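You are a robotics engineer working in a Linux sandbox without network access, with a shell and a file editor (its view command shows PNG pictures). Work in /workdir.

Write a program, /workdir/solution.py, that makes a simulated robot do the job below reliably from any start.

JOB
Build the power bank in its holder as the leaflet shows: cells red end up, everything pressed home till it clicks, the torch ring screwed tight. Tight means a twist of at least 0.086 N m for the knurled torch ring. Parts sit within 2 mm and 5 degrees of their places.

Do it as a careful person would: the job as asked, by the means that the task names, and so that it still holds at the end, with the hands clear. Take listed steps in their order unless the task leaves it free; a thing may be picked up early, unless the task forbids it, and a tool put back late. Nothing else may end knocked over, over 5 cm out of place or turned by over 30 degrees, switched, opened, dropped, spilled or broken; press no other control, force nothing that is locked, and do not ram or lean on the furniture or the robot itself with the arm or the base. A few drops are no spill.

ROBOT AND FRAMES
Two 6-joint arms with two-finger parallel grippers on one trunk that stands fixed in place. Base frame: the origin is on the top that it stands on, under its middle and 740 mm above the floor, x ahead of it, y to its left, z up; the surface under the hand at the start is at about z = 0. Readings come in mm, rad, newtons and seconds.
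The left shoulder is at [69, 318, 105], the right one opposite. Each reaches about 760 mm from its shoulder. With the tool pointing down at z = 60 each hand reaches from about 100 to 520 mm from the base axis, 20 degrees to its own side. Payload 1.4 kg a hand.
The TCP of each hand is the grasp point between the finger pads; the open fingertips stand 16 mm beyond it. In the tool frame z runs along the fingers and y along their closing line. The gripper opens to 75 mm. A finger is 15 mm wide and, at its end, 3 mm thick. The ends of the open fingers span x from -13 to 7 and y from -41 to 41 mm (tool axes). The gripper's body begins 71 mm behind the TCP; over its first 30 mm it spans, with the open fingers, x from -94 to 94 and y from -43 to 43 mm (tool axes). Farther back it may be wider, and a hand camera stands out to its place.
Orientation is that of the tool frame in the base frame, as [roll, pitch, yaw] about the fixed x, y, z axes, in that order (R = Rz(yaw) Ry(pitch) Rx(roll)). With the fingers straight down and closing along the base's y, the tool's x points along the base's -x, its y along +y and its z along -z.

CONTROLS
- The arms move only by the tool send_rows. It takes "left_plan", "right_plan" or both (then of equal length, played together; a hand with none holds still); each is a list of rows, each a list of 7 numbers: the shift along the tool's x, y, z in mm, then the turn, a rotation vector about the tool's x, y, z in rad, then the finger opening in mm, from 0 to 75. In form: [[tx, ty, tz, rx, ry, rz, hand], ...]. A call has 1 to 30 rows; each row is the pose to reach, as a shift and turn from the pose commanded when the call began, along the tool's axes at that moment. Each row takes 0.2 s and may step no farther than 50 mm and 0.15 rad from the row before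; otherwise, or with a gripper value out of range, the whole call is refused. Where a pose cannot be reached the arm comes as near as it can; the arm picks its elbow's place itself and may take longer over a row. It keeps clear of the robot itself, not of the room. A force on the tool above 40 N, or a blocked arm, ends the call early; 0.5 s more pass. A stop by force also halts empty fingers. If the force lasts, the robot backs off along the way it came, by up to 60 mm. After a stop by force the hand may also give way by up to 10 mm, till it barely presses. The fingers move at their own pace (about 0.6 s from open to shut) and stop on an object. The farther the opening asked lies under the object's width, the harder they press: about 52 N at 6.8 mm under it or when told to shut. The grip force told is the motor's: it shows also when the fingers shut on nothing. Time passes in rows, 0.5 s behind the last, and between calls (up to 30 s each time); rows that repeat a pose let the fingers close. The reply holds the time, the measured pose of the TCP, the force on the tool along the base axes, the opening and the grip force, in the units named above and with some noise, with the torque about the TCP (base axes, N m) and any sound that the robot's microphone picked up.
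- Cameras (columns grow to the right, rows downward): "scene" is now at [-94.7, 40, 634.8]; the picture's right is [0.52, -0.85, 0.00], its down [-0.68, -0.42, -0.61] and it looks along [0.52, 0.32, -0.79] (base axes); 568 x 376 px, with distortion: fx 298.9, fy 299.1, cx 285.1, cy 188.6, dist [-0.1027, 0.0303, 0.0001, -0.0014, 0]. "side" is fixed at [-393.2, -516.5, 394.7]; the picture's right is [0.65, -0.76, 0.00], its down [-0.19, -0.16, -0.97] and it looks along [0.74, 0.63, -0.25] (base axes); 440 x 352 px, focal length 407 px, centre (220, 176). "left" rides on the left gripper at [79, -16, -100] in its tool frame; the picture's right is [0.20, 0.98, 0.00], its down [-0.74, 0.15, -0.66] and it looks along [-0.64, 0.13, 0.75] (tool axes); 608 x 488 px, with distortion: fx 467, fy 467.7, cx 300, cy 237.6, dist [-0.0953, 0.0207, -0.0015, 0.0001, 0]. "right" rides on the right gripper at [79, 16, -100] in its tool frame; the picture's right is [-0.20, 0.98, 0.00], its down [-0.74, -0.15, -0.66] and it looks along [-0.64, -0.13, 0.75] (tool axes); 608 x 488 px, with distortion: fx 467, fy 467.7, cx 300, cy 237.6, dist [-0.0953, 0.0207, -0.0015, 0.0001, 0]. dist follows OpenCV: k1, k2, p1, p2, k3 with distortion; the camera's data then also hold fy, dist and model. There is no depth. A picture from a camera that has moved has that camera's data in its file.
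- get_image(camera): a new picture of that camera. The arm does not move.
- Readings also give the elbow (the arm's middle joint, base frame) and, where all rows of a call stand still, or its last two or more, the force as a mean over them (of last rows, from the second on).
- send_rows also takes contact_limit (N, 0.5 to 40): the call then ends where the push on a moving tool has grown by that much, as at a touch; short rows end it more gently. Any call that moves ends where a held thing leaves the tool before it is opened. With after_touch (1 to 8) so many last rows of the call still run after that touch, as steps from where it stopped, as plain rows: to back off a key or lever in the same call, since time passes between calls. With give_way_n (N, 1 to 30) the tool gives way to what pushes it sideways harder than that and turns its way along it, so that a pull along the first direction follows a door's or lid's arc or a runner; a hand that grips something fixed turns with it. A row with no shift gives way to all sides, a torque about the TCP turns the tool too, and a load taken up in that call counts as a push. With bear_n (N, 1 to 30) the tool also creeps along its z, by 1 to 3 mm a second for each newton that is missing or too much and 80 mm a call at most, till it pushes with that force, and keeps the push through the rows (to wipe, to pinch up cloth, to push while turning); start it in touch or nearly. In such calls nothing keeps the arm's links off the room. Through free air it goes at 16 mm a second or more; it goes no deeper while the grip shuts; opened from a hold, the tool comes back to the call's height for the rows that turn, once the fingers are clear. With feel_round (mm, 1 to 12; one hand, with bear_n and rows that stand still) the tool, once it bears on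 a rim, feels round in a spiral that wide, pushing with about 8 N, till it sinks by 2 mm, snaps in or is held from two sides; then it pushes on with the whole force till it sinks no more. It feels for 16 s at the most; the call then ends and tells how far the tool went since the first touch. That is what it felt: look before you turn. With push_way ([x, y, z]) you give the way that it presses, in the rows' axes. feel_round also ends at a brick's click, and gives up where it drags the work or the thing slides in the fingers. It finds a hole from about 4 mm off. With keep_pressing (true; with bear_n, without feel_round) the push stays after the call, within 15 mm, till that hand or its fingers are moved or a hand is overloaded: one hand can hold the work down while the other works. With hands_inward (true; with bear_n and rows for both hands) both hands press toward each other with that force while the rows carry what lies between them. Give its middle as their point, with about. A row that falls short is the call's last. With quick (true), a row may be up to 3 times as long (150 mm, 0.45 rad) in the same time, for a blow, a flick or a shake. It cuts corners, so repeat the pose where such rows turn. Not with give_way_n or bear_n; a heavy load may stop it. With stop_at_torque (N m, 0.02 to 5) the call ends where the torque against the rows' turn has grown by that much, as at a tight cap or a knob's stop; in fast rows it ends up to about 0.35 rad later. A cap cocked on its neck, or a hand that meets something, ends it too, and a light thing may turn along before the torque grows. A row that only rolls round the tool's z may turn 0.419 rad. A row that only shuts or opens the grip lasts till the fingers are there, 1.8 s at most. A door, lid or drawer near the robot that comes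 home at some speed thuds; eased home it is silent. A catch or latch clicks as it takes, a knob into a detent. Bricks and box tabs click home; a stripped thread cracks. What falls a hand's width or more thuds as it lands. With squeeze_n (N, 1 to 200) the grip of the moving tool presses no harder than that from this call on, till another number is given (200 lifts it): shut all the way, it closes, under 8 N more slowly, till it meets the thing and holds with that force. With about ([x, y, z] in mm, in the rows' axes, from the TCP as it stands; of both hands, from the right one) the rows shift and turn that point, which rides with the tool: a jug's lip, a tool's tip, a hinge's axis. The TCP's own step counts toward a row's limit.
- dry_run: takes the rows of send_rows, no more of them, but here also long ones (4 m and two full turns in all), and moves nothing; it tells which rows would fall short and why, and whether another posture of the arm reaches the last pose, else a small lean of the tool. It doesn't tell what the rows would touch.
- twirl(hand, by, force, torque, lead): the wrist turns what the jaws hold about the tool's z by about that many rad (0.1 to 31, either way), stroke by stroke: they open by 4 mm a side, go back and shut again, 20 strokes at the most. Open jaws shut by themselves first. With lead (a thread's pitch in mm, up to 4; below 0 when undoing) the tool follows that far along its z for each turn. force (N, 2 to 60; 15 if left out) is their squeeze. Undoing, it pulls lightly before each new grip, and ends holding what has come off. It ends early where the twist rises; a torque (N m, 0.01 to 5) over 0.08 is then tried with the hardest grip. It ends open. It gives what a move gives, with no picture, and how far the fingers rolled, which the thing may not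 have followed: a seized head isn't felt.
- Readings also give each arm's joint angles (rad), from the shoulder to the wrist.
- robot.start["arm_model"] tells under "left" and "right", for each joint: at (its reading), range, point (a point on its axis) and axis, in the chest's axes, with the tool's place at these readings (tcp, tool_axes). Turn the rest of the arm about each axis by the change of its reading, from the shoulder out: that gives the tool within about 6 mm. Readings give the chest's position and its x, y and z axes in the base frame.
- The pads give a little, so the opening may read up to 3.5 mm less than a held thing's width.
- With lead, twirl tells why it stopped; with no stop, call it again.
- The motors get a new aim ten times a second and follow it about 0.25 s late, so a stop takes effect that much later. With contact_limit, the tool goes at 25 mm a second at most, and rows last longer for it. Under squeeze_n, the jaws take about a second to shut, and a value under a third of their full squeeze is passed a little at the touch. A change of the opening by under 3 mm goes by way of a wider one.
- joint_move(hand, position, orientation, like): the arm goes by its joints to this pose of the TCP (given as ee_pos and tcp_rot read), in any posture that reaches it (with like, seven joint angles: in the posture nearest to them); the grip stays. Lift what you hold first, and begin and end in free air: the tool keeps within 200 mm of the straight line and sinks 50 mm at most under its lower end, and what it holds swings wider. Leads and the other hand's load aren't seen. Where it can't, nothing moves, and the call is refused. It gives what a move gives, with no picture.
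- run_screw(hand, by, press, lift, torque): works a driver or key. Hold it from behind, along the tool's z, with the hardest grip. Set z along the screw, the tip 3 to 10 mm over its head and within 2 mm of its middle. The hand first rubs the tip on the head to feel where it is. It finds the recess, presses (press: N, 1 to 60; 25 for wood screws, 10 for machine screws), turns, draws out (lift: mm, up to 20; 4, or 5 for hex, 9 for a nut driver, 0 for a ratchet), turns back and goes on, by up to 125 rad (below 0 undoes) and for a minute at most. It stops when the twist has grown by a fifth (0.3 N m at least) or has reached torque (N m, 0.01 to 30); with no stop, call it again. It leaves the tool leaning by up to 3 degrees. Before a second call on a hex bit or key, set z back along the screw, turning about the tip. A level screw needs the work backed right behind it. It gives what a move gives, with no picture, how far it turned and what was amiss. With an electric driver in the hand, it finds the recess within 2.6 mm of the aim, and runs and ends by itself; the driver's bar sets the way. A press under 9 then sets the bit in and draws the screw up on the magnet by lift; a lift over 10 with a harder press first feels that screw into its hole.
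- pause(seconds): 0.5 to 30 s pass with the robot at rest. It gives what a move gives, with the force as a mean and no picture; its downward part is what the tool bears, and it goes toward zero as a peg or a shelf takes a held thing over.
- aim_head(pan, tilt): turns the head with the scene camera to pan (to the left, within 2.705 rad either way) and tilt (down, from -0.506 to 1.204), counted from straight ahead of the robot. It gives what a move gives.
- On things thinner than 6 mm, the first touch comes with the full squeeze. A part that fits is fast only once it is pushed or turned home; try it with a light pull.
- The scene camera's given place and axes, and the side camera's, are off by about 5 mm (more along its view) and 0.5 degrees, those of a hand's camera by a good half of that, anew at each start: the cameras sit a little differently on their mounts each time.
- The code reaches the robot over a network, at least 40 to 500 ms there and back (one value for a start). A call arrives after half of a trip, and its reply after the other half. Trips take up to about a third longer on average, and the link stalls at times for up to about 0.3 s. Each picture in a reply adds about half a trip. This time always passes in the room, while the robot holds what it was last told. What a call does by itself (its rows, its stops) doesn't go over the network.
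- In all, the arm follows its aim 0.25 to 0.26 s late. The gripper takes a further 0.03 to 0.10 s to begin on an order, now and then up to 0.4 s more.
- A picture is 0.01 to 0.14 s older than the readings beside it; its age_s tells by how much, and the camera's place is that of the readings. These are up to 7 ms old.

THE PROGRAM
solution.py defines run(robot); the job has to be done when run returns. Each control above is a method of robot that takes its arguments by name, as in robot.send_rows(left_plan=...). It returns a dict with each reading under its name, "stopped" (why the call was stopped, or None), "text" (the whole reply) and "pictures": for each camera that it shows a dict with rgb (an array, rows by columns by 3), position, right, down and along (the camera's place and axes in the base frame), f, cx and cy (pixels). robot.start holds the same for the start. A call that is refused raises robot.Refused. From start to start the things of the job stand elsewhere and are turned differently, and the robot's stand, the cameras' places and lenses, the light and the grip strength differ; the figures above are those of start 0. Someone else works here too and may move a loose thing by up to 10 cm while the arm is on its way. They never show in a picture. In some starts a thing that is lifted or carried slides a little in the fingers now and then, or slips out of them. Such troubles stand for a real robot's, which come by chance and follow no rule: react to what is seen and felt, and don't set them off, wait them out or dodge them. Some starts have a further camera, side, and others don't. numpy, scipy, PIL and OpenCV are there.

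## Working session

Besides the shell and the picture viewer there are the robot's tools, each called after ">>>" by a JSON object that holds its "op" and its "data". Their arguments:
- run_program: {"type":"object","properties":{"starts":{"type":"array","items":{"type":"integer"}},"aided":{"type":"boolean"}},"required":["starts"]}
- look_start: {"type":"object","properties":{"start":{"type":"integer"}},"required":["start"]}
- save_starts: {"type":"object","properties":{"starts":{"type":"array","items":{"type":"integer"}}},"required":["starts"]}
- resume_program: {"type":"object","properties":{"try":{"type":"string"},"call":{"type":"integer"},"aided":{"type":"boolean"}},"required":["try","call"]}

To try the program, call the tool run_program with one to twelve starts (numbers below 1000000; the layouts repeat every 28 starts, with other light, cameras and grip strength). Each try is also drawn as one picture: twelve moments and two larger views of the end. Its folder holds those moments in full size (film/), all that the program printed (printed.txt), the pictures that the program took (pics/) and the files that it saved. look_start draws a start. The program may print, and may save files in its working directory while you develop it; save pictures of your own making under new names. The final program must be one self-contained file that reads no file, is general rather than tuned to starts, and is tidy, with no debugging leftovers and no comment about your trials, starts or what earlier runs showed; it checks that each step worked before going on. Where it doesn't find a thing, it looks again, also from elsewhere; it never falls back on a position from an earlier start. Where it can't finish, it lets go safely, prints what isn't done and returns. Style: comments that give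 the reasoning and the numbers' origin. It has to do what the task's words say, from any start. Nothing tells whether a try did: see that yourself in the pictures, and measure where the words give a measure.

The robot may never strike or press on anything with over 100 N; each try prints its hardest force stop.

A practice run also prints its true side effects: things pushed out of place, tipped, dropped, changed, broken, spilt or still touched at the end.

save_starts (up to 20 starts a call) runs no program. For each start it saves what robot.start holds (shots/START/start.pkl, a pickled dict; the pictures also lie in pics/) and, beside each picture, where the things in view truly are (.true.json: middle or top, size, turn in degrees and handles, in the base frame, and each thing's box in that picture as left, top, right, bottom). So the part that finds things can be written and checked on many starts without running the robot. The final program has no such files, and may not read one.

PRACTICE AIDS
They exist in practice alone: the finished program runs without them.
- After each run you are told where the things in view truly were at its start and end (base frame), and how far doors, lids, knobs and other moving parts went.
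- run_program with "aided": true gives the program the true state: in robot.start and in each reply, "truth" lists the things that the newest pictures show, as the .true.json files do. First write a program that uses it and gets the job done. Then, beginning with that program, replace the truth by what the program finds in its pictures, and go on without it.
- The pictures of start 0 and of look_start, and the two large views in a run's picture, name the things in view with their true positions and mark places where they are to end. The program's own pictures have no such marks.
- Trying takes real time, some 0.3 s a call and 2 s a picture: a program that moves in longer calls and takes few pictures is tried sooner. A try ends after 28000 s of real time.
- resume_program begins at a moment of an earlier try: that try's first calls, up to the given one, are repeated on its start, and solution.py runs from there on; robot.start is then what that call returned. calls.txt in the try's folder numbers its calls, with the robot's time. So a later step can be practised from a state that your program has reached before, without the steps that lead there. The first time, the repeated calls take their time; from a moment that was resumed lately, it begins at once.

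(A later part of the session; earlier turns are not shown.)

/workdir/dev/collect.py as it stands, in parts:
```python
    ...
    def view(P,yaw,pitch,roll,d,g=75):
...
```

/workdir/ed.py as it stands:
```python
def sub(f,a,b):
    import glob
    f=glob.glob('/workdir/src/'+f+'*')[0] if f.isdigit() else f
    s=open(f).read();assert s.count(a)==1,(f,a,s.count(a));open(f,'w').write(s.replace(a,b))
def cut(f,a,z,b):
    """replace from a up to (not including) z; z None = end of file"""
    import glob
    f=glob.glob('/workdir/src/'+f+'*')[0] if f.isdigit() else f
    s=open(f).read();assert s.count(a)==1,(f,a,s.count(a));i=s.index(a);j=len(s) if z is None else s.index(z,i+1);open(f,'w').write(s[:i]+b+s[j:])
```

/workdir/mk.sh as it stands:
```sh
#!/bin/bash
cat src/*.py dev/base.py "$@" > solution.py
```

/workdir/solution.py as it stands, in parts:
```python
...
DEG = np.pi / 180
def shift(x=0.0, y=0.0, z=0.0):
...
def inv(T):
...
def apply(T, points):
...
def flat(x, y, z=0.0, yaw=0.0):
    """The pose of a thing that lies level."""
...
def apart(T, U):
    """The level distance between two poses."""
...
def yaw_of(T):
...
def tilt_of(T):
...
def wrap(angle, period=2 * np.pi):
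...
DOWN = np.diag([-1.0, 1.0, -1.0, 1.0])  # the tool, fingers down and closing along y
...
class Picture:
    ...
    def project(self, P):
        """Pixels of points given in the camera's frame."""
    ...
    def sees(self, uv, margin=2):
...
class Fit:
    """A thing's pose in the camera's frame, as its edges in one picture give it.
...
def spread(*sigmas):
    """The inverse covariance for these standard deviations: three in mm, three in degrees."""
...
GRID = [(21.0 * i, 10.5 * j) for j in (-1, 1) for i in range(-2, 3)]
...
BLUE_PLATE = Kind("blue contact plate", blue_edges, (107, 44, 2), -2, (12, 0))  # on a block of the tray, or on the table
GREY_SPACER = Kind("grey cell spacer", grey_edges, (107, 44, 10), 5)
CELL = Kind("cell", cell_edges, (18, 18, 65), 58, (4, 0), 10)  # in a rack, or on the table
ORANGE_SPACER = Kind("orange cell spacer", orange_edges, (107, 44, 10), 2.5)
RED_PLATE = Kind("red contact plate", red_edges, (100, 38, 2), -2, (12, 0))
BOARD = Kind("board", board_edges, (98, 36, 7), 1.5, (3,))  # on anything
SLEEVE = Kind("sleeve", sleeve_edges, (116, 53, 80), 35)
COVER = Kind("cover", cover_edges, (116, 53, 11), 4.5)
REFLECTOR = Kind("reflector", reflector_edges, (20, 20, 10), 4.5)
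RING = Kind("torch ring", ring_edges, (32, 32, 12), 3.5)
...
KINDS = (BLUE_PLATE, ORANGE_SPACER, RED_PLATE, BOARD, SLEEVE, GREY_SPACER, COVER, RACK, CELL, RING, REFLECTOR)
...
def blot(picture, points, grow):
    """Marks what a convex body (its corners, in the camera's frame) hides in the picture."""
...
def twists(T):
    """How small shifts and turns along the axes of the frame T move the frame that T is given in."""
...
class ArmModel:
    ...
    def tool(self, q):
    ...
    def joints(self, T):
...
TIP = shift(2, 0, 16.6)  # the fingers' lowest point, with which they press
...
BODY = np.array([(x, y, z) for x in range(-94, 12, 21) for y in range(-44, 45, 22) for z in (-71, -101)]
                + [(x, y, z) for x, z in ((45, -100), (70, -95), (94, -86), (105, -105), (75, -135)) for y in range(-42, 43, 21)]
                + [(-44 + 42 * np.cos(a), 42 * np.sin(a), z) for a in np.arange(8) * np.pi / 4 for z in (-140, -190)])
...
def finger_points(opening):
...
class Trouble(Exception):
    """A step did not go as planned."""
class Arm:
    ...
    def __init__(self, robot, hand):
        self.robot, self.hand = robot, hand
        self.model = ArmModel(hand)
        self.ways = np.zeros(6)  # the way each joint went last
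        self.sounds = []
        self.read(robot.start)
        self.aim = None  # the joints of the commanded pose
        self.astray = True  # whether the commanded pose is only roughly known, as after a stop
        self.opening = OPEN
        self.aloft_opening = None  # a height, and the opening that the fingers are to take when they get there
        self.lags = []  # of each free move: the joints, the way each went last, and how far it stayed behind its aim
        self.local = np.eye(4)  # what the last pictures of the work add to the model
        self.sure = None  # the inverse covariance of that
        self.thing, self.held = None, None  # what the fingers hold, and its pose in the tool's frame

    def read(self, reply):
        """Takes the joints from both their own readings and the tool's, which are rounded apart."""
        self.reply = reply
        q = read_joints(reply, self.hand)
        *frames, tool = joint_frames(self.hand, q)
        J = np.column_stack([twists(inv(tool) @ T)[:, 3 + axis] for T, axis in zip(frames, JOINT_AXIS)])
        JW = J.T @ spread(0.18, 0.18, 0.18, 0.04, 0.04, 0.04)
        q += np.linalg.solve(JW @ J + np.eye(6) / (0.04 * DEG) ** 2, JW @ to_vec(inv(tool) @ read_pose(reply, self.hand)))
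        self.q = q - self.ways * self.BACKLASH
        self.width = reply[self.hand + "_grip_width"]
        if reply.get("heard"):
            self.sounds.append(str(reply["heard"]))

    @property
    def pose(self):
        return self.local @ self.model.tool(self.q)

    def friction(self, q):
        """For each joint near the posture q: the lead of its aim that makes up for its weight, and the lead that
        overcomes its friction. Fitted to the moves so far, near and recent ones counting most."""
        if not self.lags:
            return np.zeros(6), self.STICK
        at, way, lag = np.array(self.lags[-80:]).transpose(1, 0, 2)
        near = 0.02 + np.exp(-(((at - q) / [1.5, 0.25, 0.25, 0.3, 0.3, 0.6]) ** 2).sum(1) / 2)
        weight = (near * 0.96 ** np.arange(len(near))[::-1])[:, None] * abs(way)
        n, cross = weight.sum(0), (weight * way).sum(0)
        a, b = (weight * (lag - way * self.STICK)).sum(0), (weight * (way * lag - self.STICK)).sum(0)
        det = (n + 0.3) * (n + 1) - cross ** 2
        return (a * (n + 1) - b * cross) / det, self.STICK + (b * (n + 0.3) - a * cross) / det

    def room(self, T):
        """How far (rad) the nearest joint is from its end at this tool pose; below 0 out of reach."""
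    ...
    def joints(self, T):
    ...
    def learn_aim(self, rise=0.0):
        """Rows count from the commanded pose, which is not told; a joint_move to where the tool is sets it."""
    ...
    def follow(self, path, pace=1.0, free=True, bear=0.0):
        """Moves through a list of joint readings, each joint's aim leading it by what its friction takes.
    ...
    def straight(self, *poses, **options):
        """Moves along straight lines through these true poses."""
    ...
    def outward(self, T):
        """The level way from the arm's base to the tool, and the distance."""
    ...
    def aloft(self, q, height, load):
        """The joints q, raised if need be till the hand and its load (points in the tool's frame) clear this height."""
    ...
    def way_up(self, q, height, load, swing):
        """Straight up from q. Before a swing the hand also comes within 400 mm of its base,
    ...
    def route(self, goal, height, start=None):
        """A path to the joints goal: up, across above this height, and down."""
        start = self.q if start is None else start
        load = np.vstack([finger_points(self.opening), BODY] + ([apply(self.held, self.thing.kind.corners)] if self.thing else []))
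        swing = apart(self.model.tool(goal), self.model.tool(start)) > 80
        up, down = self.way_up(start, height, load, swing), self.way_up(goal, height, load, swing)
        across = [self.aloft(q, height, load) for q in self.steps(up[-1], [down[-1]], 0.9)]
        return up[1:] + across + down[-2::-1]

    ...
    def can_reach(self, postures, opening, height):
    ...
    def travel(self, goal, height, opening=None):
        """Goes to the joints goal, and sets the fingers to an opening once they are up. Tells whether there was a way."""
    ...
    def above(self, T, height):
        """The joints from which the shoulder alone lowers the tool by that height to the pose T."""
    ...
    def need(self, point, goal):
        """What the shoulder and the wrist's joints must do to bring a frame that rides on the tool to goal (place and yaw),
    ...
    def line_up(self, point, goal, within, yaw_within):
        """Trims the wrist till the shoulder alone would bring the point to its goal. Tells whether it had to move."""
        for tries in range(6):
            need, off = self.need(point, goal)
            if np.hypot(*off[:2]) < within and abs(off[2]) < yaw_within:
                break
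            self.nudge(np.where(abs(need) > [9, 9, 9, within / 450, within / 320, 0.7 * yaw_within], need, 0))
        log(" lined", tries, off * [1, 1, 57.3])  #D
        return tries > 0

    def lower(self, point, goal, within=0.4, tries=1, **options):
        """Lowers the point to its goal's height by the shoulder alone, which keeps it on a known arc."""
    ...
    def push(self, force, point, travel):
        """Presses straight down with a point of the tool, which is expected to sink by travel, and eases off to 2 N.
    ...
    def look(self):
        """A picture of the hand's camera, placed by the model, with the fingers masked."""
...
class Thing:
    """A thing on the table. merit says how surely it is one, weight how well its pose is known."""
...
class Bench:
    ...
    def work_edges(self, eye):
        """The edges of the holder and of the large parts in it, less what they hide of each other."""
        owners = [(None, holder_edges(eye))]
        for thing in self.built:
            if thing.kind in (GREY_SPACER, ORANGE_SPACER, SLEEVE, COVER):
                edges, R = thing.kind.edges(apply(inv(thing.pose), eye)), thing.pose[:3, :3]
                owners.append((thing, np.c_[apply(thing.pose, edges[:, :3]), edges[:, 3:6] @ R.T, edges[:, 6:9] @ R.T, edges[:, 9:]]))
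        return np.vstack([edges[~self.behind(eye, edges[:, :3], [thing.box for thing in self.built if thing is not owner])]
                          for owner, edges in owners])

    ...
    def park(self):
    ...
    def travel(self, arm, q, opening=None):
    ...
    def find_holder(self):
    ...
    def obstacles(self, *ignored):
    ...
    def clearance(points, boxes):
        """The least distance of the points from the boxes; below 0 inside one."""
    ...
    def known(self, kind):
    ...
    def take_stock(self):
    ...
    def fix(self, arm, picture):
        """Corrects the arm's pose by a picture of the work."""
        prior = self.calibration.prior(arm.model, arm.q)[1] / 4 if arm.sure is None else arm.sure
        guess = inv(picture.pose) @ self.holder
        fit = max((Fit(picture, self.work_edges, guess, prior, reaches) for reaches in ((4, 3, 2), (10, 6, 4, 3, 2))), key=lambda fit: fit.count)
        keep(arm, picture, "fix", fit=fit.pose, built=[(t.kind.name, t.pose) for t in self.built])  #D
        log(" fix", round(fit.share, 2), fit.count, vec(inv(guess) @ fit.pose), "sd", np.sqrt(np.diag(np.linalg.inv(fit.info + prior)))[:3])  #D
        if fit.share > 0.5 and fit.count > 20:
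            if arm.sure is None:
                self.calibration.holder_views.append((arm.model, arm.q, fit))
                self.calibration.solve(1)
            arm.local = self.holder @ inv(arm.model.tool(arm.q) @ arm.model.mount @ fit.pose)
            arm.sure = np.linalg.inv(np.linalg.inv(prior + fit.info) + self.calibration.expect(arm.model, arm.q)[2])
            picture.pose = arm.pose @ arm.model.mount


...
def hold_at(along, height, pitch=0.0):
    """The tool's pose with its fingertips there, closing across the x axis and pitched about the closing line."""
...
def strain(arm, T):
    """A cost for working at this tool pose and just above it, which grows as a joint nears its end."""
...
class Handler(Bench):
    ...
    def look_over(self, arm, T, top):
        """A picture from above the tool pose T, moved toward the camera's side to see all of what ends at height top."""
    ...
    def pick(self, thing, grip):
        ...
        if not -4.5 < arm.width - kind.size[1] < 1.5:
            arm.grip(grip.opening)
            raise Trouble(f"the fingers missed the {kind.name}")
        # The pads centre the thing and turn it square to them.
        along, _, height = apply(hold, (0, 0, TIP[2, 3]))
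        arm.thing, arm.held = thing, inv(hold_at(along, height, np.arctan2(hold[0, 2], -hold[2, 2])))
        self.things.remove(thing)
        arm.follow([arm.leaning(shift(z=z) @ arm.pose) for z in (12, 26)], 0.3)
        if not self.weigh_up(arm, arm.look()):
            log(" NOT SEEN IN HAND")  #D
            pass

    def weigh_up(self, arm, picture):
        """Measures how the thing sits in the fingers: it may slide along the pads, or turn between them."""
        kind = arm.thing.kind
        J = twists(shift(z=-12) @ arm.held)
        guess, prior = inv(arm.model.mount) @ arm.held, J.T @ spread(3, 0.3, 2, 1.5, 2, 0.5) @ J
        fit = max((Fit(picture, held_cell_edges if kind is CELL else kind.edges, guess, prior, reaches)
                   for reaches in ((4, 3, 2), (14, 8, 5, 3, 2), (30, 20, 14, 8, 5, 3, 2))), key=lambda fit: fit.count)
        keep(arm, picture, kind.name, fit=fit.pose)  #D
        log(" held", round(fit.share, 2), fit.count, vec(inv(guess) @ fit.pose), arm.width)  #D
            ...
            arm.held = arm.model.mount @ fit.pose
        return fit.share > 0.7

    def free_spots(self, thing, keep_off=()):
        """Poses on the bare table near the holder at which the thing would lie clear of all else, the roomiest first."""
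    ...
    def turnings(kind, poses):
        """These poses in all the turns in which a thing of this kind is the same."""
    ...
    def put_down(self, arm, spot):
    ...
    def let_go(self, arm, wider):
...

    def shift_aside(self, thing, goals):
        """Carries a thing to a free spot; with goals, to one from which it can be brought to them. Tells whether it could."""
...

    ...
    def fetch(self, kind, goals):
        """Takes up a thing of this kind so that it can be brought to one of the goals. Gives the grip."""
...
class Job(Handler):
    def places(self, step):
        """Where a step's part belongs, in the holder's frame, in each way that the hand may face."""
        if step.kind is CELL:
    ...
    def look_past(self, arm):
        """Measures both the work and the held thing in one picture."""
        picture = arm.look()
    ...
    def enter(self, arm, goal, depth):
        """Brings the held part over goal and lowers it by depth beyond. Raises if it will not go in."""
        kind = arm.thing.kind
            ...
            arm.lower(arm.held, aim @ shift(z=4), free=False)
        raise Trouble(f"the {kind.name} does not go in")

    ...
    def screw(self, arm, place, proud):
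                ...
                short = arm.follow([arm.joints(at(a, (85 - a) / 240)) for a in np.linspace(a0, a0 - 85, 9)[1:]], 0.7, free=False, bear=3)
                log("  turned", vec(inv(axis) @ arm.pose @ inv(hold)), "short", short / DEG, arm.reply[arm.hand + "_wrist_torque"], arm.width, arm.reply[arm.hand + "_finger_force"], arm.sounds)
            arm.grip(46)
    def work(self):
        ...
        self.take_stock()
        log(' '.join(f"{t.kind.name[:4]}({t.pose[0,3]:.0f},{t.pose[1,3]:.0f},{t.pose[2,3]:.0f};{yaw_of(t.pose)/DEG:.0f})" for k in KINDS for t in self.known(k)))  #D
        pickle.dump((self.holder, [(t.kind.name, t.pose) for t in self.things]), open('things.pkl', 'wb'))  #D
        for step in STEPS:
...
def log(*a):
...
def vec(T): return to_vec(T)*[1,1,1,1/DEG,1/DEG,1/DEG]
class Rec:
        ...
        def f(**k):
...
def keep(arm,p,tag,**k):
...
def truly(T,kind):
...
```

```bash
cd /workdir && cat > src/70_job.py <<'EOF'


# ----------------------------------------------------------------------------
# The job.
# ----------------------------------------------------------------------------
# A step of the leaflet. Heights are those of the part's underside over the table: where it is stopped if it misses
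# (entries), how much deeper it can go while held, and where it ends. force makes it click; 0 if it only lies there.
# Last come where the fingertips can press on it: their places along it, its height there and their opening.
Step = collections.namedtuple("Step", "kind entries depth seat force spots top opening")
STEPS = (Step(BLUE_PLATE, (20.8,), 0, 11, 0, (10.5, -31.5, 31.5), 2, 0),
         Step(GREY_SPACER, (18.2,), 4, 13, 12, (10.5, -31.5, 31.5), 10, 0),
         *[Step(CELL, (23,), 3, 13, 16, (0, 0), 64, 0)] * CELL.count,
         Step(ORANGE_SPACER, (77.5,), 3.5, 70.5, 14, (10.5, -31.5, 31.5), 10, 16),
         Step(RED_PLATE, (85.5,), 2.7, 80.5, 0, (10.5, -31.5, 31.5), 2, 16),
         Step(BOARD, (85.5,), 2.5, 83, 14, (10.5, -10.5), 6, 0),
         Step(SLEEVE, (80.5, 18.2), 4, 13, 14, (), 80, 0),
         Step(COVER, (91,), 4, 87, 12, (0, 0), 18, 20),
         Step(REFLECTOR, (105,), 4, 95, 10, (0, 0), 10, 0),
         Step(RING, (105,), 4, 98, 0, (), 12, 0))
# Where to aim (mm along and across) if a part does not go in. The camera is least sure along its line of sight.
RETRIES = ((0, 0), (0, 0), (1.2, 0), (-1.2, 0), (0, 1.2), (0, -1.2), (2.2, 0), (-2.2, 0))


class Job(Handler):
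    def places(self, step):
        """Where a step's part belongs, in the holder's frame, in each way that the hand may face."""
        if step.kind is CELL:
            # Row by row, away from the camera first, so that no cell hides the next one's foot.
            free = [at for at in GRID if all(apart(shift(*at), thing.pose) > 9 for thing in self.built if thing.kind is CELL)]
            return [flat(*min(free, key=lambda at: (at[1], -way * at[0])), step.seat, yaw) for way, yaw in ((1, 0), (-1, np.pi))]
        place = shift(z=step.seat)
        if step.kind in (RED_PLATE, BOARD):  # they go on the pins of the orange spacer, which sways with the cells
            spacer = next(thing.pose for thing in self.built if thing.kind is ORANGE_SPACER)
            place = flat(*spacer[:2, 3], step.seat, yaw_of(spacer))
        return self.turnings(step.kind, [place])

    def look_past(self, arm):
        """Measures both the work and the held thing in one picture."""
        self.weigh_up(arm)
        self.fix(arm, arm.view)

    def peek(self, arm, goal):
        """A large part hides the work under it. So the hand first stops aside, where edges that run both ways show."""
        over = shift(z=max(14, self.stack + 9 - goal[2, 3])) @ goal

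        def shown(offset):
            camera = inv(self.holder) @ over @ shift(*offset) @ inv(arm.held) @ arm.model.mount
            edges = self.work_edges(camera[:3, 3])
            edges = edges[arm.view.sees(arm.view.project(apply(inv(camera), edges[:, :3])), 8)]
            return min(24, *(edges[:, 6:8] ** 2).sum(0)) - np.hypot(*offset) / 25

        for offset in sorted(itertools.product((0, -25, -50, -75), (0, -45, 45, -65, 65, -85, 85)), key=shown, reverse=True):
            T = over @ shift(*offset) @ inv(arm.held)
            if arm.room(T) > -0.1 and arm.travel(arm.aloft(arm.leaning(T), over[2, 3], arm.load), self.ceiling):
                self.look_past(arm)
                break
        arm.follow([arm.aloft(arm.leaning(over @ inv(arm.held)), over[2, 3], arm.load)], 0.6)

    def enter(self, arm, goal, depth):
        """Brings the held part over goal and lowers it by depth beyond. Raises if it will not go in."""
        kind = arm.thing.kind
        for offset in RETRIES:
            aim = goal @ shift(*offset)
            for _ in range(3):
                arm.follow([arm.above(aim @ inv(arm.held), 5.5)], 0.25)
                self.look_past(arm)
                trimmed = arm.local @ arm.model.tool(arm.q + arm.need(arm.held, aim)[0]) @ arm.held
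                if tilt_of(inv(aim) @ trimmed) < 1.2 * DEG and self.sunk(arm, goal) < -1.5:
                    break
                log(" tilted", tilt_of(inv(aim) @ trimmed) / DEG, self.sunk(arm, goal))  #D
            arm.line_up(arm.held, aim, 0.45, (3 if kind.round else 0.35) * DEG)
            arm.lower(arm.held, aim @ shift(z=-depth), free=False)
            if self.sunk(arm, goal) < 0.6 * depth and not arm.clicked:
                arm.push(4, TIP, 1)
            log(" entered", vec(inv(goal) @ arm.pose @ arm.held), arm.clicked)  #D
            if self.sunk(arm, goal) > 0.45 * depth or arm.clicked or not depth:
                return
            log(" MISSED")  #D
            arm.lower(arm.held, aim @ shift(z=4), free=False)
        raise Trouble(f"the {kind.name} does not go in")

    @staticmethod
    def sunk(arm, goal):
        return goal[2, 3] - (arm.pose @ arm.held)[2, 3]

    def touch(self, arm, spot, opening=0):
        """Sets the fingertips on a spot, given in the holder's frame. Gives the pose that they were to take."""
        goal = flat(*apply(self.holder, spot), yaw_of(arm.pose @ DOWN)) @ DOWN
        arm.straight(shift(z=goal[2, 3] + 8 - (arm.pose @ TIP)[2, 3]) @ arm.pose, pace=0.3)
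        arm.opening = opening
        arm.follow([arm.above(goal @ inv(TIP), 6)], 0.3)
        arm.line_up(TIP, goal, 1.5, 5 * DEG)
        arm.lower(TIP, shift(z=-1.5) @ goal, free=False)
        return goal

    def press(self, arm, step, place, proud):
        """Presses on a part, here and there and each time harder, till it clicks."""
        for count, along in enumerate(step.spots):
            self.touch(arm, apply(place, (along, 0, step.top + proud)), step.opening)
            before = arm.pose @ TIP  #D
            arm.push(max(step.force, 4) * (1 + 0.3 * count), TIP, (arm.pose @ TIP)[2, 3] - step.seat - step.top)
            log(" pressed", (inv(self.holder) @ before)[:3, 3], "to", (inv(self.holder) @ arm.pose @ TIP)[:3, 3], arm.clicked)  #D
            if arm.clicked:
                break

    def view_work(self, arm, place, top):
        """A picture of the work from above a place in it, with the hand empty."""
        over = flat(*(self.holder @ place)[:2, 3], top, yaw_of(arm.pose @ DOWN))
        picture = self.look_over(arm, over @ hold_at(-20, 0), top)
        self.fix(arm, picture)
        return picture

    def locate(self, picture, part):
        """A part's pose in the holder's frame as the picture shows it, or None if it is not there."""
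        kind, guess = part.kind, inv(picture.pose) @ self.holder @ part.pose
        edges, prior = (cell_top_edges, spread(5, 5, 0.1, 0.1, 0.1, 1)) if kind is CELL else (kind.edges, spread(2, 2, 3, 3, 3, 2))
        fit = max((Fit(picture, edges, guess, prior, reaches, guess @ shift(z=z))
                   for z, reaches in ((0, (5, 3, 2)), (0, (14, 8, 5, 3, 2)), (5, (14, 8, 5, 3, 2)))), key=lambda fit: fit.count)
        keep(self.busy, picture, kind.name, fit=fit.pose)  #D
        log(" measure", kind.name, round(fit.share, 2), vec(inv(guess) @ fit.pose), truly(self.holder @ part.pose, kind) if kind is not CELL else "")  #D
        return part.pose @ inv(guess) @ fit.pose if fit.share > 0.5 else None

    def sits(self, arm, part):
        """Looks at a part in the work. Tells whether it sits in its place, and gives its pose."""
        seen = self.locate(self.view_work(arm, part.pose, part.pose[2, 3] + part.kind.size[2]), part)
        return seen is not None and np.linalg.norm((seen - part.pose)[:3, 3]) < 1.8 and tilt_of(seen) < 3 * DEG, seen

    def set_in(self, arm, step, place):
        """Brings the held part into its place, pushes it home if the fingers have room, and lets go.
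        Gives how far it then stands proud."""
        kind = step.kind
        goals = [self.holder @ place @ shift(z=entry - step.seat) for entry in step.entries]
        neighbours = [(place - thing.pose)[:2, 3] for thing in self.built if kind is thing.kind and apart(place, thing.pose) < 25]
        if step.entries[0] > 60:
            self.peek(arm, goals[0])
        else:  # a cell comes down 4 mm clear of its neighbours, as the gap between them is only 3 mm
            self.travel(arm, arm.leaning(self.holder @ shift(*sum(neighbours, np.zeros(2)) / 5, 14) @ inv(self.holder) @ goals[0] @ inv(arm.held)))
        arm.clicked = False
        for goal in goals:
            if self.sunk(arm, goal) < -20:
                arm.straight(shift(z=9) @ goal @ inv(arm.held), pace=0.3, free=False)
            self.enter(arm, goal, step.depth)
        if step.force and kind is not REFLECTOR and not any(abs(way[1]) > 10 for way in neighbours):
            for force in (step.force, 1.5 * step.force):
                arm.push(force, arm.held @ shift(z=kind.tip), -self.sunk(arm, self.holder @ place))
                log(" pushed", force, vec(inv(self.holder @ place) @ arm.pose @ arm.held), arm.clicked)  #D
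                if arm.clicked:
                    break
        proud = -self.sunk(arm, self.holder @ place)
        self.let_go(arm, 2.5 if kind is CELL else 12)
        return proud

    def put_in(self, step):
        kind, places = step.kind, self.places(step)
        goals = [self.holder @ place @ shift(z=step.entries[0] - step.seat) for place in places]
        grip = self.fetch(kind, goals)
        arm, place = grip.arm, next(place for place, goal in zip(places, goals) if goal is grip.goal)
        for _ in range(3):
            proud = self.set_in(arm, step, place)
            part = Thing(kind, place, merit=0)
            self.built.append(part)
            if kind is RING:
                return self.screw(arm, place, proud)
            if step.force and not arm.clicked:
                self.press(arm, step, place, proud)
            if kind is CELL and arm.clicked:
                return  # they are looked at when all are in
            seated, seen = self.sits(arm, part)
            if not seated and seen is not None:
                self.press(arm, step, place, max(0, seen[2, 3] - step.seat) + 30 * tilt_of(seen))
                seated, seen = self.sits(arm, part)
            if seated or arm.clicked:
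                part.merit, part.pose = 1, seen if seated and kind is ORANGE_SPACER else place
                return
            self.built.remove(part)
            if seen is None:
                break
            self.things.append(Thing(kind, self.holder @ seen))
            self.pick(self.things[-1], grip._replace(yaw=0))
        raise Trouble(f"the {kind.name} does not sit in its place")

    def right_cells(self):
        """A cell that was brushed leans in its pocket. The fingertips draw its top back, as the spacer takes only 1.5 mm."""
        arm, cells = self.busy, [thing for thing in self.built if thing.kind is CELL]
        for _ in range(4):
            picture = self.view_work(arm, np.eye(4), 77)
            tops = [(cell.pose, self.locate(picture, cell)) for cell in cells]
            leaning = [(place, seen) for place, seen in tops if seen is not None and apart(place, seen) > 1.2]
            for place, seen in sorted(leaning, key=lambda pair: -apart(*pair)):
                start = self.touch(arm, seen[:3, 3] + (0, 0, 64))
                start[:3, 3] = (arm.pose @ TIP)[:3, 3]
                way, lead = (self.holder @ (place - seen))[:3, 3] * (1, 1, 0), np.zeros(3)
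                for _ in range(6):  # the soft wrist gives way, so the aim runs on till the tips have come that far
                    short = way - (arm.pose @ TIP - start)[:3, 3] * (1, 1, 0)
                    log("  drag", way, short)  #D
                    if short @ way < 0.4 * np.linalg.norm(way):
                        break
                    lead += 1.5 * short / np.linalg.norm(short)
                    arm.straight(shift(*short + lead) @ arm.pose, pace=0.1, free=False, bear=5)
                arm.push(1, TIP, 0)
            if not leaning:
                break

    def screw(self, arm, place, proud):
        height = proud
        for stroke in range(8):
            way = arm.outward(self.holder)[0]
            axis = flat(*(self.holder @ place)[:3, 3], np.arctan2(way[1], way[0]))
            hold = hold_at(0, RING.tip)

            def at(angle, drop=0.0):
                return axis @ flat(0, 0, height - drop, angle * DEG) @ hold

            now = wrap(yaw_of(inv(axis) @ arm.pose @ DOWN)) / DEG
            arm.opening = 50
            arm.follow([arm.joints(at(a)) for a in np.linspace(now, 85, 12)[1:]])
            picture = arm.look()
            self.fix(arm, picture)
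            guess = inv(picture.pose) @ axis @ shift(z=height)
            fit = Fit(picture, ring_edges, guess, spread(1, 1, 3, 4, 4, 1), (14, 8, 5, 3, 2))
            keep(arm, picture, RING.name, fit=fit.pose)
            seen = inv(axis) @ picture.pose @ fit.pose
            log(" ring", round(fit.share, 2), vec(seen))
            height = seen[2, 3]
            arm.line_up(TIP, at(85) @ TIP, 0.7, 4 * DEG)
            if abs((arm.pose - at(85))[2, 3]) > 0.9:
                arm.lower(TIP, at(85) @ TIP)
            arm.grip(0, squeeze_n=7 if stroke < 6 else 12 if stroke < 7 else 20)
            for a0 in (85, 0):
                short = arm.follow([arm.joints(at(a, (85 - a) / 240)) for a in np.linspace(a0, a0 - 85, 9)[1:]], 0.7, free=False, bear=3)
                log("  turned", vec(inv(axis) @ arm.pose @ inv(hold)), "short", short / DEG, arm.reply[arm.hand + "_wrist_torque"], arm.width, arm.reply[arm.hand + "_finger_force"], arm.clicked, "call", self.robot.n)
            arm.grip(50)

    def work(self, steps=STEPS):
        self.find_holder()
        self.take_stock()
        log(' '.join(f"{t.kind.name[:4]}({t.pose[0,3]:.0f},{t.pose[1,3]:.0f},{t.pose[2,3]:.0f};{yaw_of(t.pose)/DEG:.0f})" for k in KINDS for t in self.known(k)))  #D
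        pickle.dump((self.holder, [(t.kind.name, t.pose) for t in self.things]), open('things.pkl', 'wb'))  #D
        for step in steps:
            log("===", step.kind.name, "t", self.busy.reply["clock"], "call", self.robot.n)  #D
            count = len(self.built)
            for attempt in range(5):
                try:
                    if step.kind is ORANGE_SPACER:
                        self.right_cells()
                    self.put_in(step)
                    break
                except Trouble as trouble:
                    log("TROUBLE", trouble, [(f.name, f.lineno) for f in traceback.extract_tb(trouble.__traceback__)])  #D
                    self.recover()
                    del self.built[count:]
                    if attempt == 4:
                        raise
        self.park()
EOF
python3 - <<'EOF'
from ed import *
sub('45','''        self.sounds = []
''','''        self.clicked = False  # whether a part was heard to snap home
''')
sub('45','''        if reply.get("heard"):
            self.sounds.append(str(reply["heard"]))
''','''        self.clicked |= any(word in str(reply.get("heard")) for word in ("snap", "click"))
''')
sub('45','''        self.thing, self.held = None, None  # what the fingers hold, and its pose in the tool's frame
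''','''        self.thing, self.held = None, None  # what the fingers hold, and its pose in the tool's frame
        self.view = None  # the last picture of that, with it masked
''')
sub('45','''    def friction(self, q):''','''    @property
    def load(self):
        """The hand and what it holds, as points in the tool's frame."""
        return np.vstack([finger_points(self.opening), BODY] + ([apply(self.held, self.thing.kind.corners)] if self.thing else []))

    def friction(self, q):''')
sub('45','''        start = self.q if start is None else start
        load = np.vstack([finger_points(self.opening), BODY] + ([apply(self.held, self.thing.kind.corners)] if self.thing else []))
''','''        start, load = self.q if start is None else start, self.load
''')
sub('45','''bring the point to its goal. Tells whether it had to move."""
        for tries in range(6):''','''bring the point to its goal."""
        for tries in range(5):''')
sub('45','''            if np.hypot(*off[:2]) < within and abs(off[2]) < yaw_within:''','''            if np.hypot(*off[:2]) < within + 0.06 * tries and abs(off[2]) < yaw_within:''')
sub('45','''        return tries > 0
''','')
sub('30','(18, 18, 65), 58,','(18, 18, 65), 58.5,')
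sub('30','(107, 44, 10), 5)','(107, 44, 10), 5.7)')
sub('30','(116, 53, 11), 4.5)','(116, 53, 11), 6)')
sub('55','if thing.kind in (GREY_SPACER, ORANGE_SPACER, SLEEVE, COVER):','if thing.merit and thing.kind in (GREY_SPACER, ORANGE_SPACER, SLEEVE, COVER):')
sub('55','if fit.share > 0.5 and fit.count > 20:','if fit.count > 8 and fit.share > 0.45 + 3 / fit.count:')
sub('55','''            if arm.sure is None:
''','''            if arm.sure is None and fit.count > 20:
''')
cut('60',"        if not self.weigh_up(arm, arm.look()):","        J = twists(shift(z=-12)",'''        self.weigh_up(arm)

    def weigh_up(self, arm):
        """Measures how the thing sits in the fingers: it may slide along the pads, or turn between them."""
        kind, picture = arm.thing.kind, arm.look()
''')
sub('60','''        return fit.share > 0.7
''','''        blot(picture, apply(inv(arm.model.mount) @ arm.held, kind.corners), 4)
        arm.view = picture
''')
sub('60',"self.weigh_up(arm, arm.look())","self.weigh_up(arm)")
sub('60','''    def shift_aside(self''','''    def recover(self):
        """After a trouble: notes a thing that fell, gets clear, and puts down what is still held."""
        arm, thing = self.busy, self.busy.thing
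        if thing and arm.width < thing.kind.size[1] - 6:
            fell = arm.pose @ arm.held
            thing.pose, thing.weight, arm.thing = flat(*fell[:2, 3], thing.kind.rests[0], yaw_of(fell)), 0.0, None
            self.things.append(thing)
        arm.follow(arm.way_up(arm.q, self.ceiling, arm.load, False), 0.6, free=False)
        if arm.astray:
            arm.learn_aim(5)
        if arm.thing:
            spots = (spot for spot in self.turnings(thing.kind, self.free_spots(thing)) if strain(arm, spot @ inv(arm.held)) < 1
                     and self.clearance(apply(spot @ inv(arm.held), np.vstack([finger_points(thing.kind.size[1] + 12), BODY])), self.obstacles()) > 8)
            self.put_down(arm, next(spot for spot in spots if arm.can_reach([arm.joints(spot @ inv(arm.held))], 0, self.ceiling)))

    def shift_aside(self''')
EOF
cat > dev/top.py <<'EOF'
def main(robot):
    Job(robot).work(STEPS[-4:])
EOF
./mk.sh dev/top.py; python3 -c "
import ast;ast.parse(open('solution.py').read())"; grep -n "sounds\|\.ways" src/*.py; head -c 1500 dump.txt
```

```text
== 0 [189.6, 630.4, 112.2] [3.128, 0.002, -3.135] [398.7, -294.7, 120.8] [3.129, -0.019, 3.136] [0.55, 0.918] [-94.7  40.  634.8] (376, 568, 3) 298.9 (488, 608, 3) 467.0 True [0.2, 0.0, 104.9]
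    blue contact plate (378.0, 539.0, 13.0) [107.0, 44.0, 2.0] -83.0 0 [12.0, 14.0] {}
    grey cell spacer (184.0, 348.0, 5.0) [107.0, 44.0, 10.0] -113.0 0 [0.0, 10.0] {}
    orange cell spacer (156.0, 134.0, 8.0) [107.0, 44.0, 15.0] 58.0 0 [0.0, 15.0] {}
    power bank board (198.0, 473.0, 7.0) [98.0, 36.0, 14.0] 143.0 0 [0.0, 15.0] {}
    red contact plate (451.0, 546.0, 13.0) [100.0, 38.0, 2.0] -87.0 0 [12.0, 14.0] {}
    torch reflector (549.0, 168.0, 5.0) [20.0, 20.0, 10.0] 77.0 0 [0.0, 10.0] {}
    cells 10 [(160, -40, 33, 0), (261, 56, 37, 0), (261, 96, 37, 0), (261, 136, 37, 0), (266, 230, 33, 0), (362, 174, 37, 0), (373, 136, 37, 0), (385, 97, 37, 0), (396, 59, 37, 0), (404, 355, 33, 0)]
== 1 [398.6, 294.8, 116.7] [-3.131, -0.007, -3.137] [397.5, -294.6, 121.7] [3.131, -0.025, 3.141] [-0.134, 0.963] [-86.8  -9.9 631.4] (376, 568, 3) 255.2 (488, 608, 3) 467.0 True [-0.1, -0.0, 105.0]
    blue contact plate (361.0, 130.0, 13.0) [107.0, 44.0, 2.0] -88.0 0 [12.0, 14.0] {}
    grey cell spacer (158.0, 170.0, 5.0) [107.0, 44.0, 10.0] -150.0 0 [0.0, 10.0] {}
    orange cell spacer (419.0, -235.0, 8.0) [107.0, 44.0, 15.0] -94.0 0 [0.0, 15.0] {}
    power bank board (192.0, 29.0, 7.0) [98.0, 36.0, 14.0] -39.0 0 [0.0, 15.0] {}
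    red contact plate (435.0, 130.0, 13.0) [100.0, 38.0, 2.0
```

>>> {"op": "run_program", "data": {"starts": [0,3,4], "aided": true}}

```text
start 0: the program ran to its end; ended at 425 s after 247 calls; force stops 0; side effects: none; picture: runs/025_start0/film.png
truly, at the start (base frame, mm): blue contact plate middle [378.0, 539.0, 13.0], turned -83.0 degrees; red contact plate middle [451.0, 546.0, 13.0], turned -87.0 degrees; torch reflector middle [549.0, 168.0, 5.0], turned 77.0 degrees; grey cell spacer middle [184.0, 348.0, 5.0], turned -113.0 degrees; lithium cell middle [266.0, 230.0, 33.0], turned 7.0 degrees; lithium cell middle [261.0, 136.0, 37.0], turned -43.0 degrees; lithium cell middle [261.0, 96.0, 37.0], turned 4.0 degrees; lithium cell middle [261.0, 56.0, 37.0], turned 51.0 degrees; lithium cell middle [160.0, -40.0, 33.0], turned -10.0 degrees; lithium cell middle [404.0, 355.0, 33.0], turned 62.0 degrees; lithium cell middle [362.0, 174.0, 37.0], turned 68.0 degrees; lithium cell middle [373.0, 136.0, 37.0], turned 115.0 degrees; lithium cell middle [385.0, 97.0, 37.0], turned 162.0 degrees; lithium cell middle [396.0, 59.0, 37.0], turned -151.0 degrees; orange cell spacer middle [156.0, 134.0, 8.0], turned 58.0 degrees; power bank board middle [198.0, 473.0, 7.0], turned 143.0 degrees
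truly, at the end (base frame, mm): blue contact plate middle [378.0, 539.0, 13.0], turned -83.0 degrees; red contact plate middle [451.0, 546.0, 13.0], turned -87.0 degrees; torch reflector middle [315.0, 329.0, 103.0], turned 107.0 degrees; grey cell spacer middle [184.0, 348.0, 5.0], turned -113.0 degrees; lithium cell middle [266.0, 230.0, 33.0], turned 7.0 degrees; lithium cell middle [261.0, 136.0, 37.0], turned -43.0 degrees; lithium cell middle [261.0, 96.0, 37.0], turned 4.0 degrees; lithium cell middle [261.0, 56.0, 37.0], turned 51.0 degrees; lithium cell middle [160.0, -40.0, 33.0], turned -10.0 degrees; lithium cell middle [404.0, 355.0, 33.0], turned 62.0 degrees; lithium cell middle [362.0, 174.0, 37.0], turned 68.0 degrees; lithium cell middle [373.0, 136.0, 37.0], turned 115.0 degrees; lithium cell middle [385.0, 97.0, 37.0], turned 162.0 degrees; lithium cell middle [396.0, 59.0, 37.0], turned -151.0 degrees; orange cell spacer middle [156.0, 134.0, 8.0], turned 58.0 degrees; power bank board middle [198.0, 473.0, 7.0], turned 143.0 degrees
(kind, goals)
  File "solution.py", line 1539, in fetch
    self.make_way(thing, goals)
    ~~~~~~~~~~~~~^^^^^^^^^^^^^^
  File "solution.py", line 1524, in make_way
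    raise Trouble(f"the {thing.kind.name} cannot be gripped where it lies")
sol.Trouble: the reflector cannot be gripped where it lies

start 3: the program ran to its end; ended at 571 s after 367 calls; force stops 0; side effects: none; picture: runs/025_start3/film.png
truly, at the start (base frame, mm): blue contact plate middle [361.0, 530.0, 13.0], turned -88.0 degrees; red contact plate middle [435.0, 530.0, 13.0], turned -92.0 degrees; torch reflector middle [509.0, 237.0, 5.0], turned -67.0 degrees; grey cell spacer middle [201.0, 658.0, 5.0], turned 93.0 degrees; lithium cell middle [245.0, 256.0, 37.0], turned -106.0 degrees; lithium cell middle [234.0, 217.0, 37.0], turned -59.0 degrees; lithium cell middle [223.0, 179.0, 37.0], turned -12.0 degrees; lithium cell middle [212.0, 141.0, 37.0], turned 35.0 degrees; lithium cell middle [189.0, 0.0, 33.0], turned -125.0 degrees; lithium cell middle [227.0, 347.0, 33.0], turned 68.0 degrees; lithium cell middle [367.0, 142.0, 33.0], turned 90.0 degrees; lithium cell middle [314.0, 92.0, 37.0], turned 94.0 degrees; lithium cell middle [311.0, 52.0, 37.0], turned 141.0 degrees; lithium cell middle [308.0, 12.0, 37.0], turned -172.0 degrees; orange cell spacer middle [430.0, 196.0, 8.0], turned -75.0 degrees; power bank board middle [169.0, 434.0, 7.0], turned -98.0 degrees
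truly, at the end (base frame, mm): blue contact plate middle [361.0, 530.0, 13.0], turned -88.0 degrees; red contact plate middle [435.0, 530.0, 13.0], turned -92.0 degrees; torch reflector middle [315.0, 330.0, 103.0], turned -67.0 degrees; grey cell spacer middle [201.0, 658.0, 5.0], turned 93.0 degrees; lithium cell middle [245.0, 256.0, 37.0], turned -106.0 degrees; lithium cell middle [234.0, 217.0, 37.0], turned -59.0 degrees; lithium cell middle [223.0, 179.0, 37.0], turned -12.0 degrees; lithium cell middle [212.0, 141.0, 37.0], turned 35.0 degrees; lithium cell middle [189.0, 0.0, 33.0], turned -125.0 degrees; lithium cell middle [227.0, 347.0, 33.0], turned 68.0 degrees; lithium cell middle [398.0, 192.0, 9.0], turned 19.0 degrees; lithium cell middle [314.0, 92.0, 37.0], turned 97.0 degrees; lithium cell middle [311.0, 52.0, 37.0], turned 142.0 degrees; lithium cell middle [308.0, 12.0, 37.0], turned -173.0 degrees; orange cell spacer middle [431.0, 196.0, 8.0], turned -74.0 degrees; power bank board middle [169.0, 434.0, 7.0], turned -98.0 degrees
(kind, goals)
  File "solution.py", line 1539, in fetch
    self.make_way(thing, goals)
    ~~~~~~~~~~~~~^^^^^^^^^^^^^^
  File "solution.py", line 1524, in make_way
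    raise Trouble(f"the {thing.kind.name} cannot be gripped where it lies")
sol.Trouble: the reflector cannot be gripped where it lies

start 4: the program ran to its end; ended at 190 s after 102 calls; force stops 0; side effects: none; picture: runs/025_start4/film.png
truly, at the start (base frame, mm): blue contact plate middle [374.0, 534.0, 13.0], turned -87.0 degrees; red contact plate middle [448.0, 535.0, 13.0], turned -91.0 degrees; torch reflector middle [193.0, 231.0, 5.0], turned 72.0 degrees; grey cell spacer middle [211.0, 442.0, 5.0], turned -180.0 degrees; lithium cell middle [271.0, 221.0, 37.0], turned -90.0 degrees; lithium cell middle [271.0, 181.0, 37.0], turned -43.0 degrees; lithium cell middle [271.0, 141.0, 37.0], turned 4.0 degrees; lithium cell middle [210.0, 102.0, 33.0], turned -76.0 degrees; lithium cell middle [160.0, -7.0, 33.0], turned -154.0 degrees; lithium cell middle [443.0, 230.0, 33.0], turned 151.0 degrees; lithium cell middle [380.0, 195.0, 33.0], turned 151.0 degrees; lithium cell middle [330.0, 115.0, 37.0], turned 98.0 degrees; lithium cell middle [330.0, 75.0, 37.0], turned 145.0 degrees; lithium cell middle [393.0, 49.0, 33.0], turned -32.0 degrees; orange cell spacer middle [436.0, 359.0, 8.0], turned -108.0 degrees; power bank board middle [250.0, 533.0, 7.0], turned 137.0 degrees
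truly, at the end (base frame, mm): blue contact plate middle [374.0, 534.0, 13.0], turned -87.0 degrees; red contact plate middle [448.0, 535.0, 13.0], turned -91.0 degrees; torch reflector middle [193.0, 231.0, 5.0], turned 72.0 degrees; grey cell spacer middle [211.0, 442.0, 5.0], turned -180.0 degrees; lithium cell middle [271.0, 221.0, 37.0], turned -90.0 degrees; lithium cell middle [271.0, 181.0, 37.0], turned -43.0 degrees; lithium cell middle [271.0, 141.0, 37.0], turned 4.0 degrees; lithium cell middle [210.0, 102.0, 33.0], turned -76.0 degrees; lithium cell middle [160.0, -7.0, 33.0], turned -154.0 degrees; lithium cell middle [443.0, 230.0, 33.0], turned 151.0 degrees; lithium cell middle [380.0, 195.0, 33.0], turned 151.0 degrees; lithium cell middle [330.0, 115.0, 37.0], turned 98.0 degrees; lithium cell middle [330.0, 75.0, 37.0], turned 145.0 degrees; lithium cell middle [393.0, 49.0, 33.0], turned -32.0 degrees; orange cell spacer middle [436.0, 359.0, 8.0], turned -108.0 degrees; power bank board middle [250.0, 533.0, 7.0], turned 137.0 degrees
tch(kind, goals)
  File "solution.py", line 1539, in fetch
    self.make_way(thing, goals)
    ~~~~~~~~~~~~~^^^^^^^^^^^^^^
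  File "solution.py", line 1524, in make_way
    raise Trouble(f"the {thing.kind.name} cannot be gripped where it lies")
sol.Trouble: the sleeve cannot be gripped where it lies
```

```bash
cd /workdir; cat > sq.sh <<'EOF'
#!/bin/bash
# sq.sh RUN from-regex to-regex [exclude-regex] [width]
sed -n "/$2/,/$3/p" runs/$1/log.txt | grep -vE "${4:-^$}" | sed -E 's/ +/ /g; s/([0-9]\.[0-9])[0-9]+/\1/g; s/\[ /[/g' | cut -c1-${5:-130}
EOF
chmod +x sq.sh; ./sq.sh 025_start3 "=== sleeve" "^end" "inspect|grip |close| at "
```

```text
=== sleeve t 219.2 call 154
 lined 3 [0.5 -0.2 0.1 ]
 held 0.8 41 [-1.4 0.8 2.5 1.0 -0.8 0.5] 52.5
 held 0.8 41 [-0.1 0.0 0.0 0.1 0.1 0.0] 52.5
 fix 1.0 47 [-0.8 -0.6 0.3 -0.0 0.0 -0.0] sd [0.4 0.3 0.5]
 held 0.9 44 [-0.0 0.0 -0. 0.0 -0.0 -0.0] 52.5
 fix 0.0 0 [0. 0. 0. 0. 0. 0.] sd [0.8 0.8 0.8]
 lined 2 [-0.3 -0.0 -0.2 ]
 entered [-0.6 0.6 -3.2 1.2 0.1 0.1] False
 held 0.9 44 [-0.0 -0.1 -0. -0.0 0. -0.0] 52.5
 fix 0.0 0 [0. 0. 0. 0. 0. 0.] sd [0.8 0.8 0.8]
 lined 2 [-0.5 0.1 0.0]
 entered [0.6 0.5 -4.4 0.7 0.0 -0.0] False
 # 272 send_rows {'heard': 'snap'}
 pushed 14 [1.1 0.3 -0.0 0.6 -0.0 -0.0] True
 fix 1.0 49 [1.1 -0.8 0.1 -0.1 -0.0 0.1] sd [0.1 0.0 0.4 ]
 measure sleeve 0.8 [-1.1 0.5 0.5 0.3 1.2 -0.0] []
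=== cover t 414.4 call 276
 lined 0 [0.3 0.2 -0.0]
 held 0.9 101 [0.2 -0.1 0.2 -0.2 -0.1 -0.0] 51.5
 held 0.9 103 [-0.2 -0.0 0.1 -0.1 0.0 0.0] 51.5
 fix 0.8 48 [0.3 -0.7 0.5 -0.1 0.3 0.0] sd [0.2 0.3 0.4]
 held 0.9 104 [0.0 0.0 -0.0 0.0 -0.0 -0.0] 51.5
 fix 0.0 0 [0. 0. 0. 0. 0. 0.] sd [0.7 0.8 0.6 ]
 lined 2 [0.1 -0.0 -0.2]
 entered [-0.3 -0.5 -1.9 0.8 0.4 0.1] False
 pushed 12 [-0.1 -0.4 1.2 0.3 0.3 -0.1] False
 # 302 send_rows {'heard': 'snap'}
 pushed 18.0 [-0.6 0.2 1.2 0.2 0.4 -0.1 ] True
 fix 0.8 73 [0.5 0.0 -0.3 -0.1 0.0 0.0] sd [0.1 0.0 0.3]
 measure cover 0.9 [-0.3 -0.1 1.3 -0.1 0.2 0.0] []
=== reflector t 462.0 call 306
 lined 0 [-0.5 0.2 0.0]
 held 0.6 27 [0.9 0.4 -1.7 2.2 2.2 0.3] 17.9
 held 0.7 28 [-1.3 0.0 0.3 0.3 0.6 0.0] 17.9
 fix 0.8 101 [-0.4 -1.8 0.4 -0.7 0.0 -0.3 ] sd [0.1 0.2 0.0]
 held 0.7 30 [-0.3 -0.0 0.2 -0.0 0.3 -0. ] 17.9
 fix 0.8 100 [0.0 1.1 -0.0 0.0 0. 0.0] sd [0.1 0.1 0.0]
 lined 4 [1.1 0.0 -0.1]
 entered [0. -0. -4.2 -0.0 1.6 0.0] False
 lined 0 [0.9 -0.4 0.1]
 pressed [0.3 1.1 110. ] to [0.9 -1.1 107.1] False
 lined 0 [-1.1 -0.1 -0.2]
 pressed [0.0 -1.3 108.8] to [0.3 -1.5 107.0] False
 fix 0.7 163 [-0.5 -0.2 0.2 -0.2 -0.2 0.0] sd [0.0 0.0 0.1]
 measure reflector 1.0 [1.2 -0.0 1.7 -0.1 0.3 0. ] [([315.0, 330.0, 103.0], -67.0, 0)]
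 lined 1 [0.6 1.0 -0.1]
 pressed [-0.6 0.6 107.2] to [-0.7 1.0 107.2] False
 lined 0 [-0.0 -0.2 -0.0]
 pressed [0.3 0.4 107.6] to [0.0 0.3 107.3] False
 fix 0.7 165 [-1.6 -0.6 0.4 -0.1 -0.1 -0.1] sd [0.0 0.0 0.1]
 measure reflector 1.0 [0.6 -0.1 2.2 -0.2 0.2 0. ] [([315.0, 329.0, 103.0], -67.0, 0)]
 lined 0 [0.3 -0. -0.2]
TROUBLE the fingers missed the reflector [('work', 1791), ('put_in', 1724), ('pick', 1432)]
 make way reflector
TROUBLE the reflector cannot be gripped where it lies [('work', 1791), ('put_in', 1701), ('fetch', 1539), ('make_way', 1524)]
 make way reflector
TROUBLE the reflector cannot be gripped where it lies [('work', 1791), ('put_in', 1701), ('fetch', 1539), ('make_way', 1524)]
 make way reflector
TROUBLE the reflector cannot be gripped where it lies [('work', 1791), ('put_in', 1701), ('fetch', 1539), ('make_way', 1524)]
 make way reflector
TROUBLE the reflector cannot be gripped where it lies [('work', 1791), ('put_in', 1701), ('fetch', 1539), ('make_way', 1524)]
Traceback (most recent call last):
 File "solution.py", line 1834, in run
 try: main(Rec(robot))
 ~~~~^^^^^^^^^^^^
 File "solution.py", line 1838, in main
 Job(robot).work(STEPS[-4:])
 ~~~~~~~~~~~~~~~^^^^^^^^^^^^
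 File "solution.py", line 1791, in work
 self.put_in(step)
 ~~~~~~~~~~~^^^^^^
 File "solution.py", line 1701, in put_in
 File "solution.py", line 1539, in fetch
 self.make_way(thing, goals)
 ~~~~~~~~~~~~~^^^^^^^^^^^^^^
 File "solution.py", line 1524, in make_way
 raise Trouble(f"the {thing.kind.name} cannot be gripped where it lies")
sol.Trouble: the reflector cannot be gripped where it lies

end 367 calls 746 s, cpu 121
```

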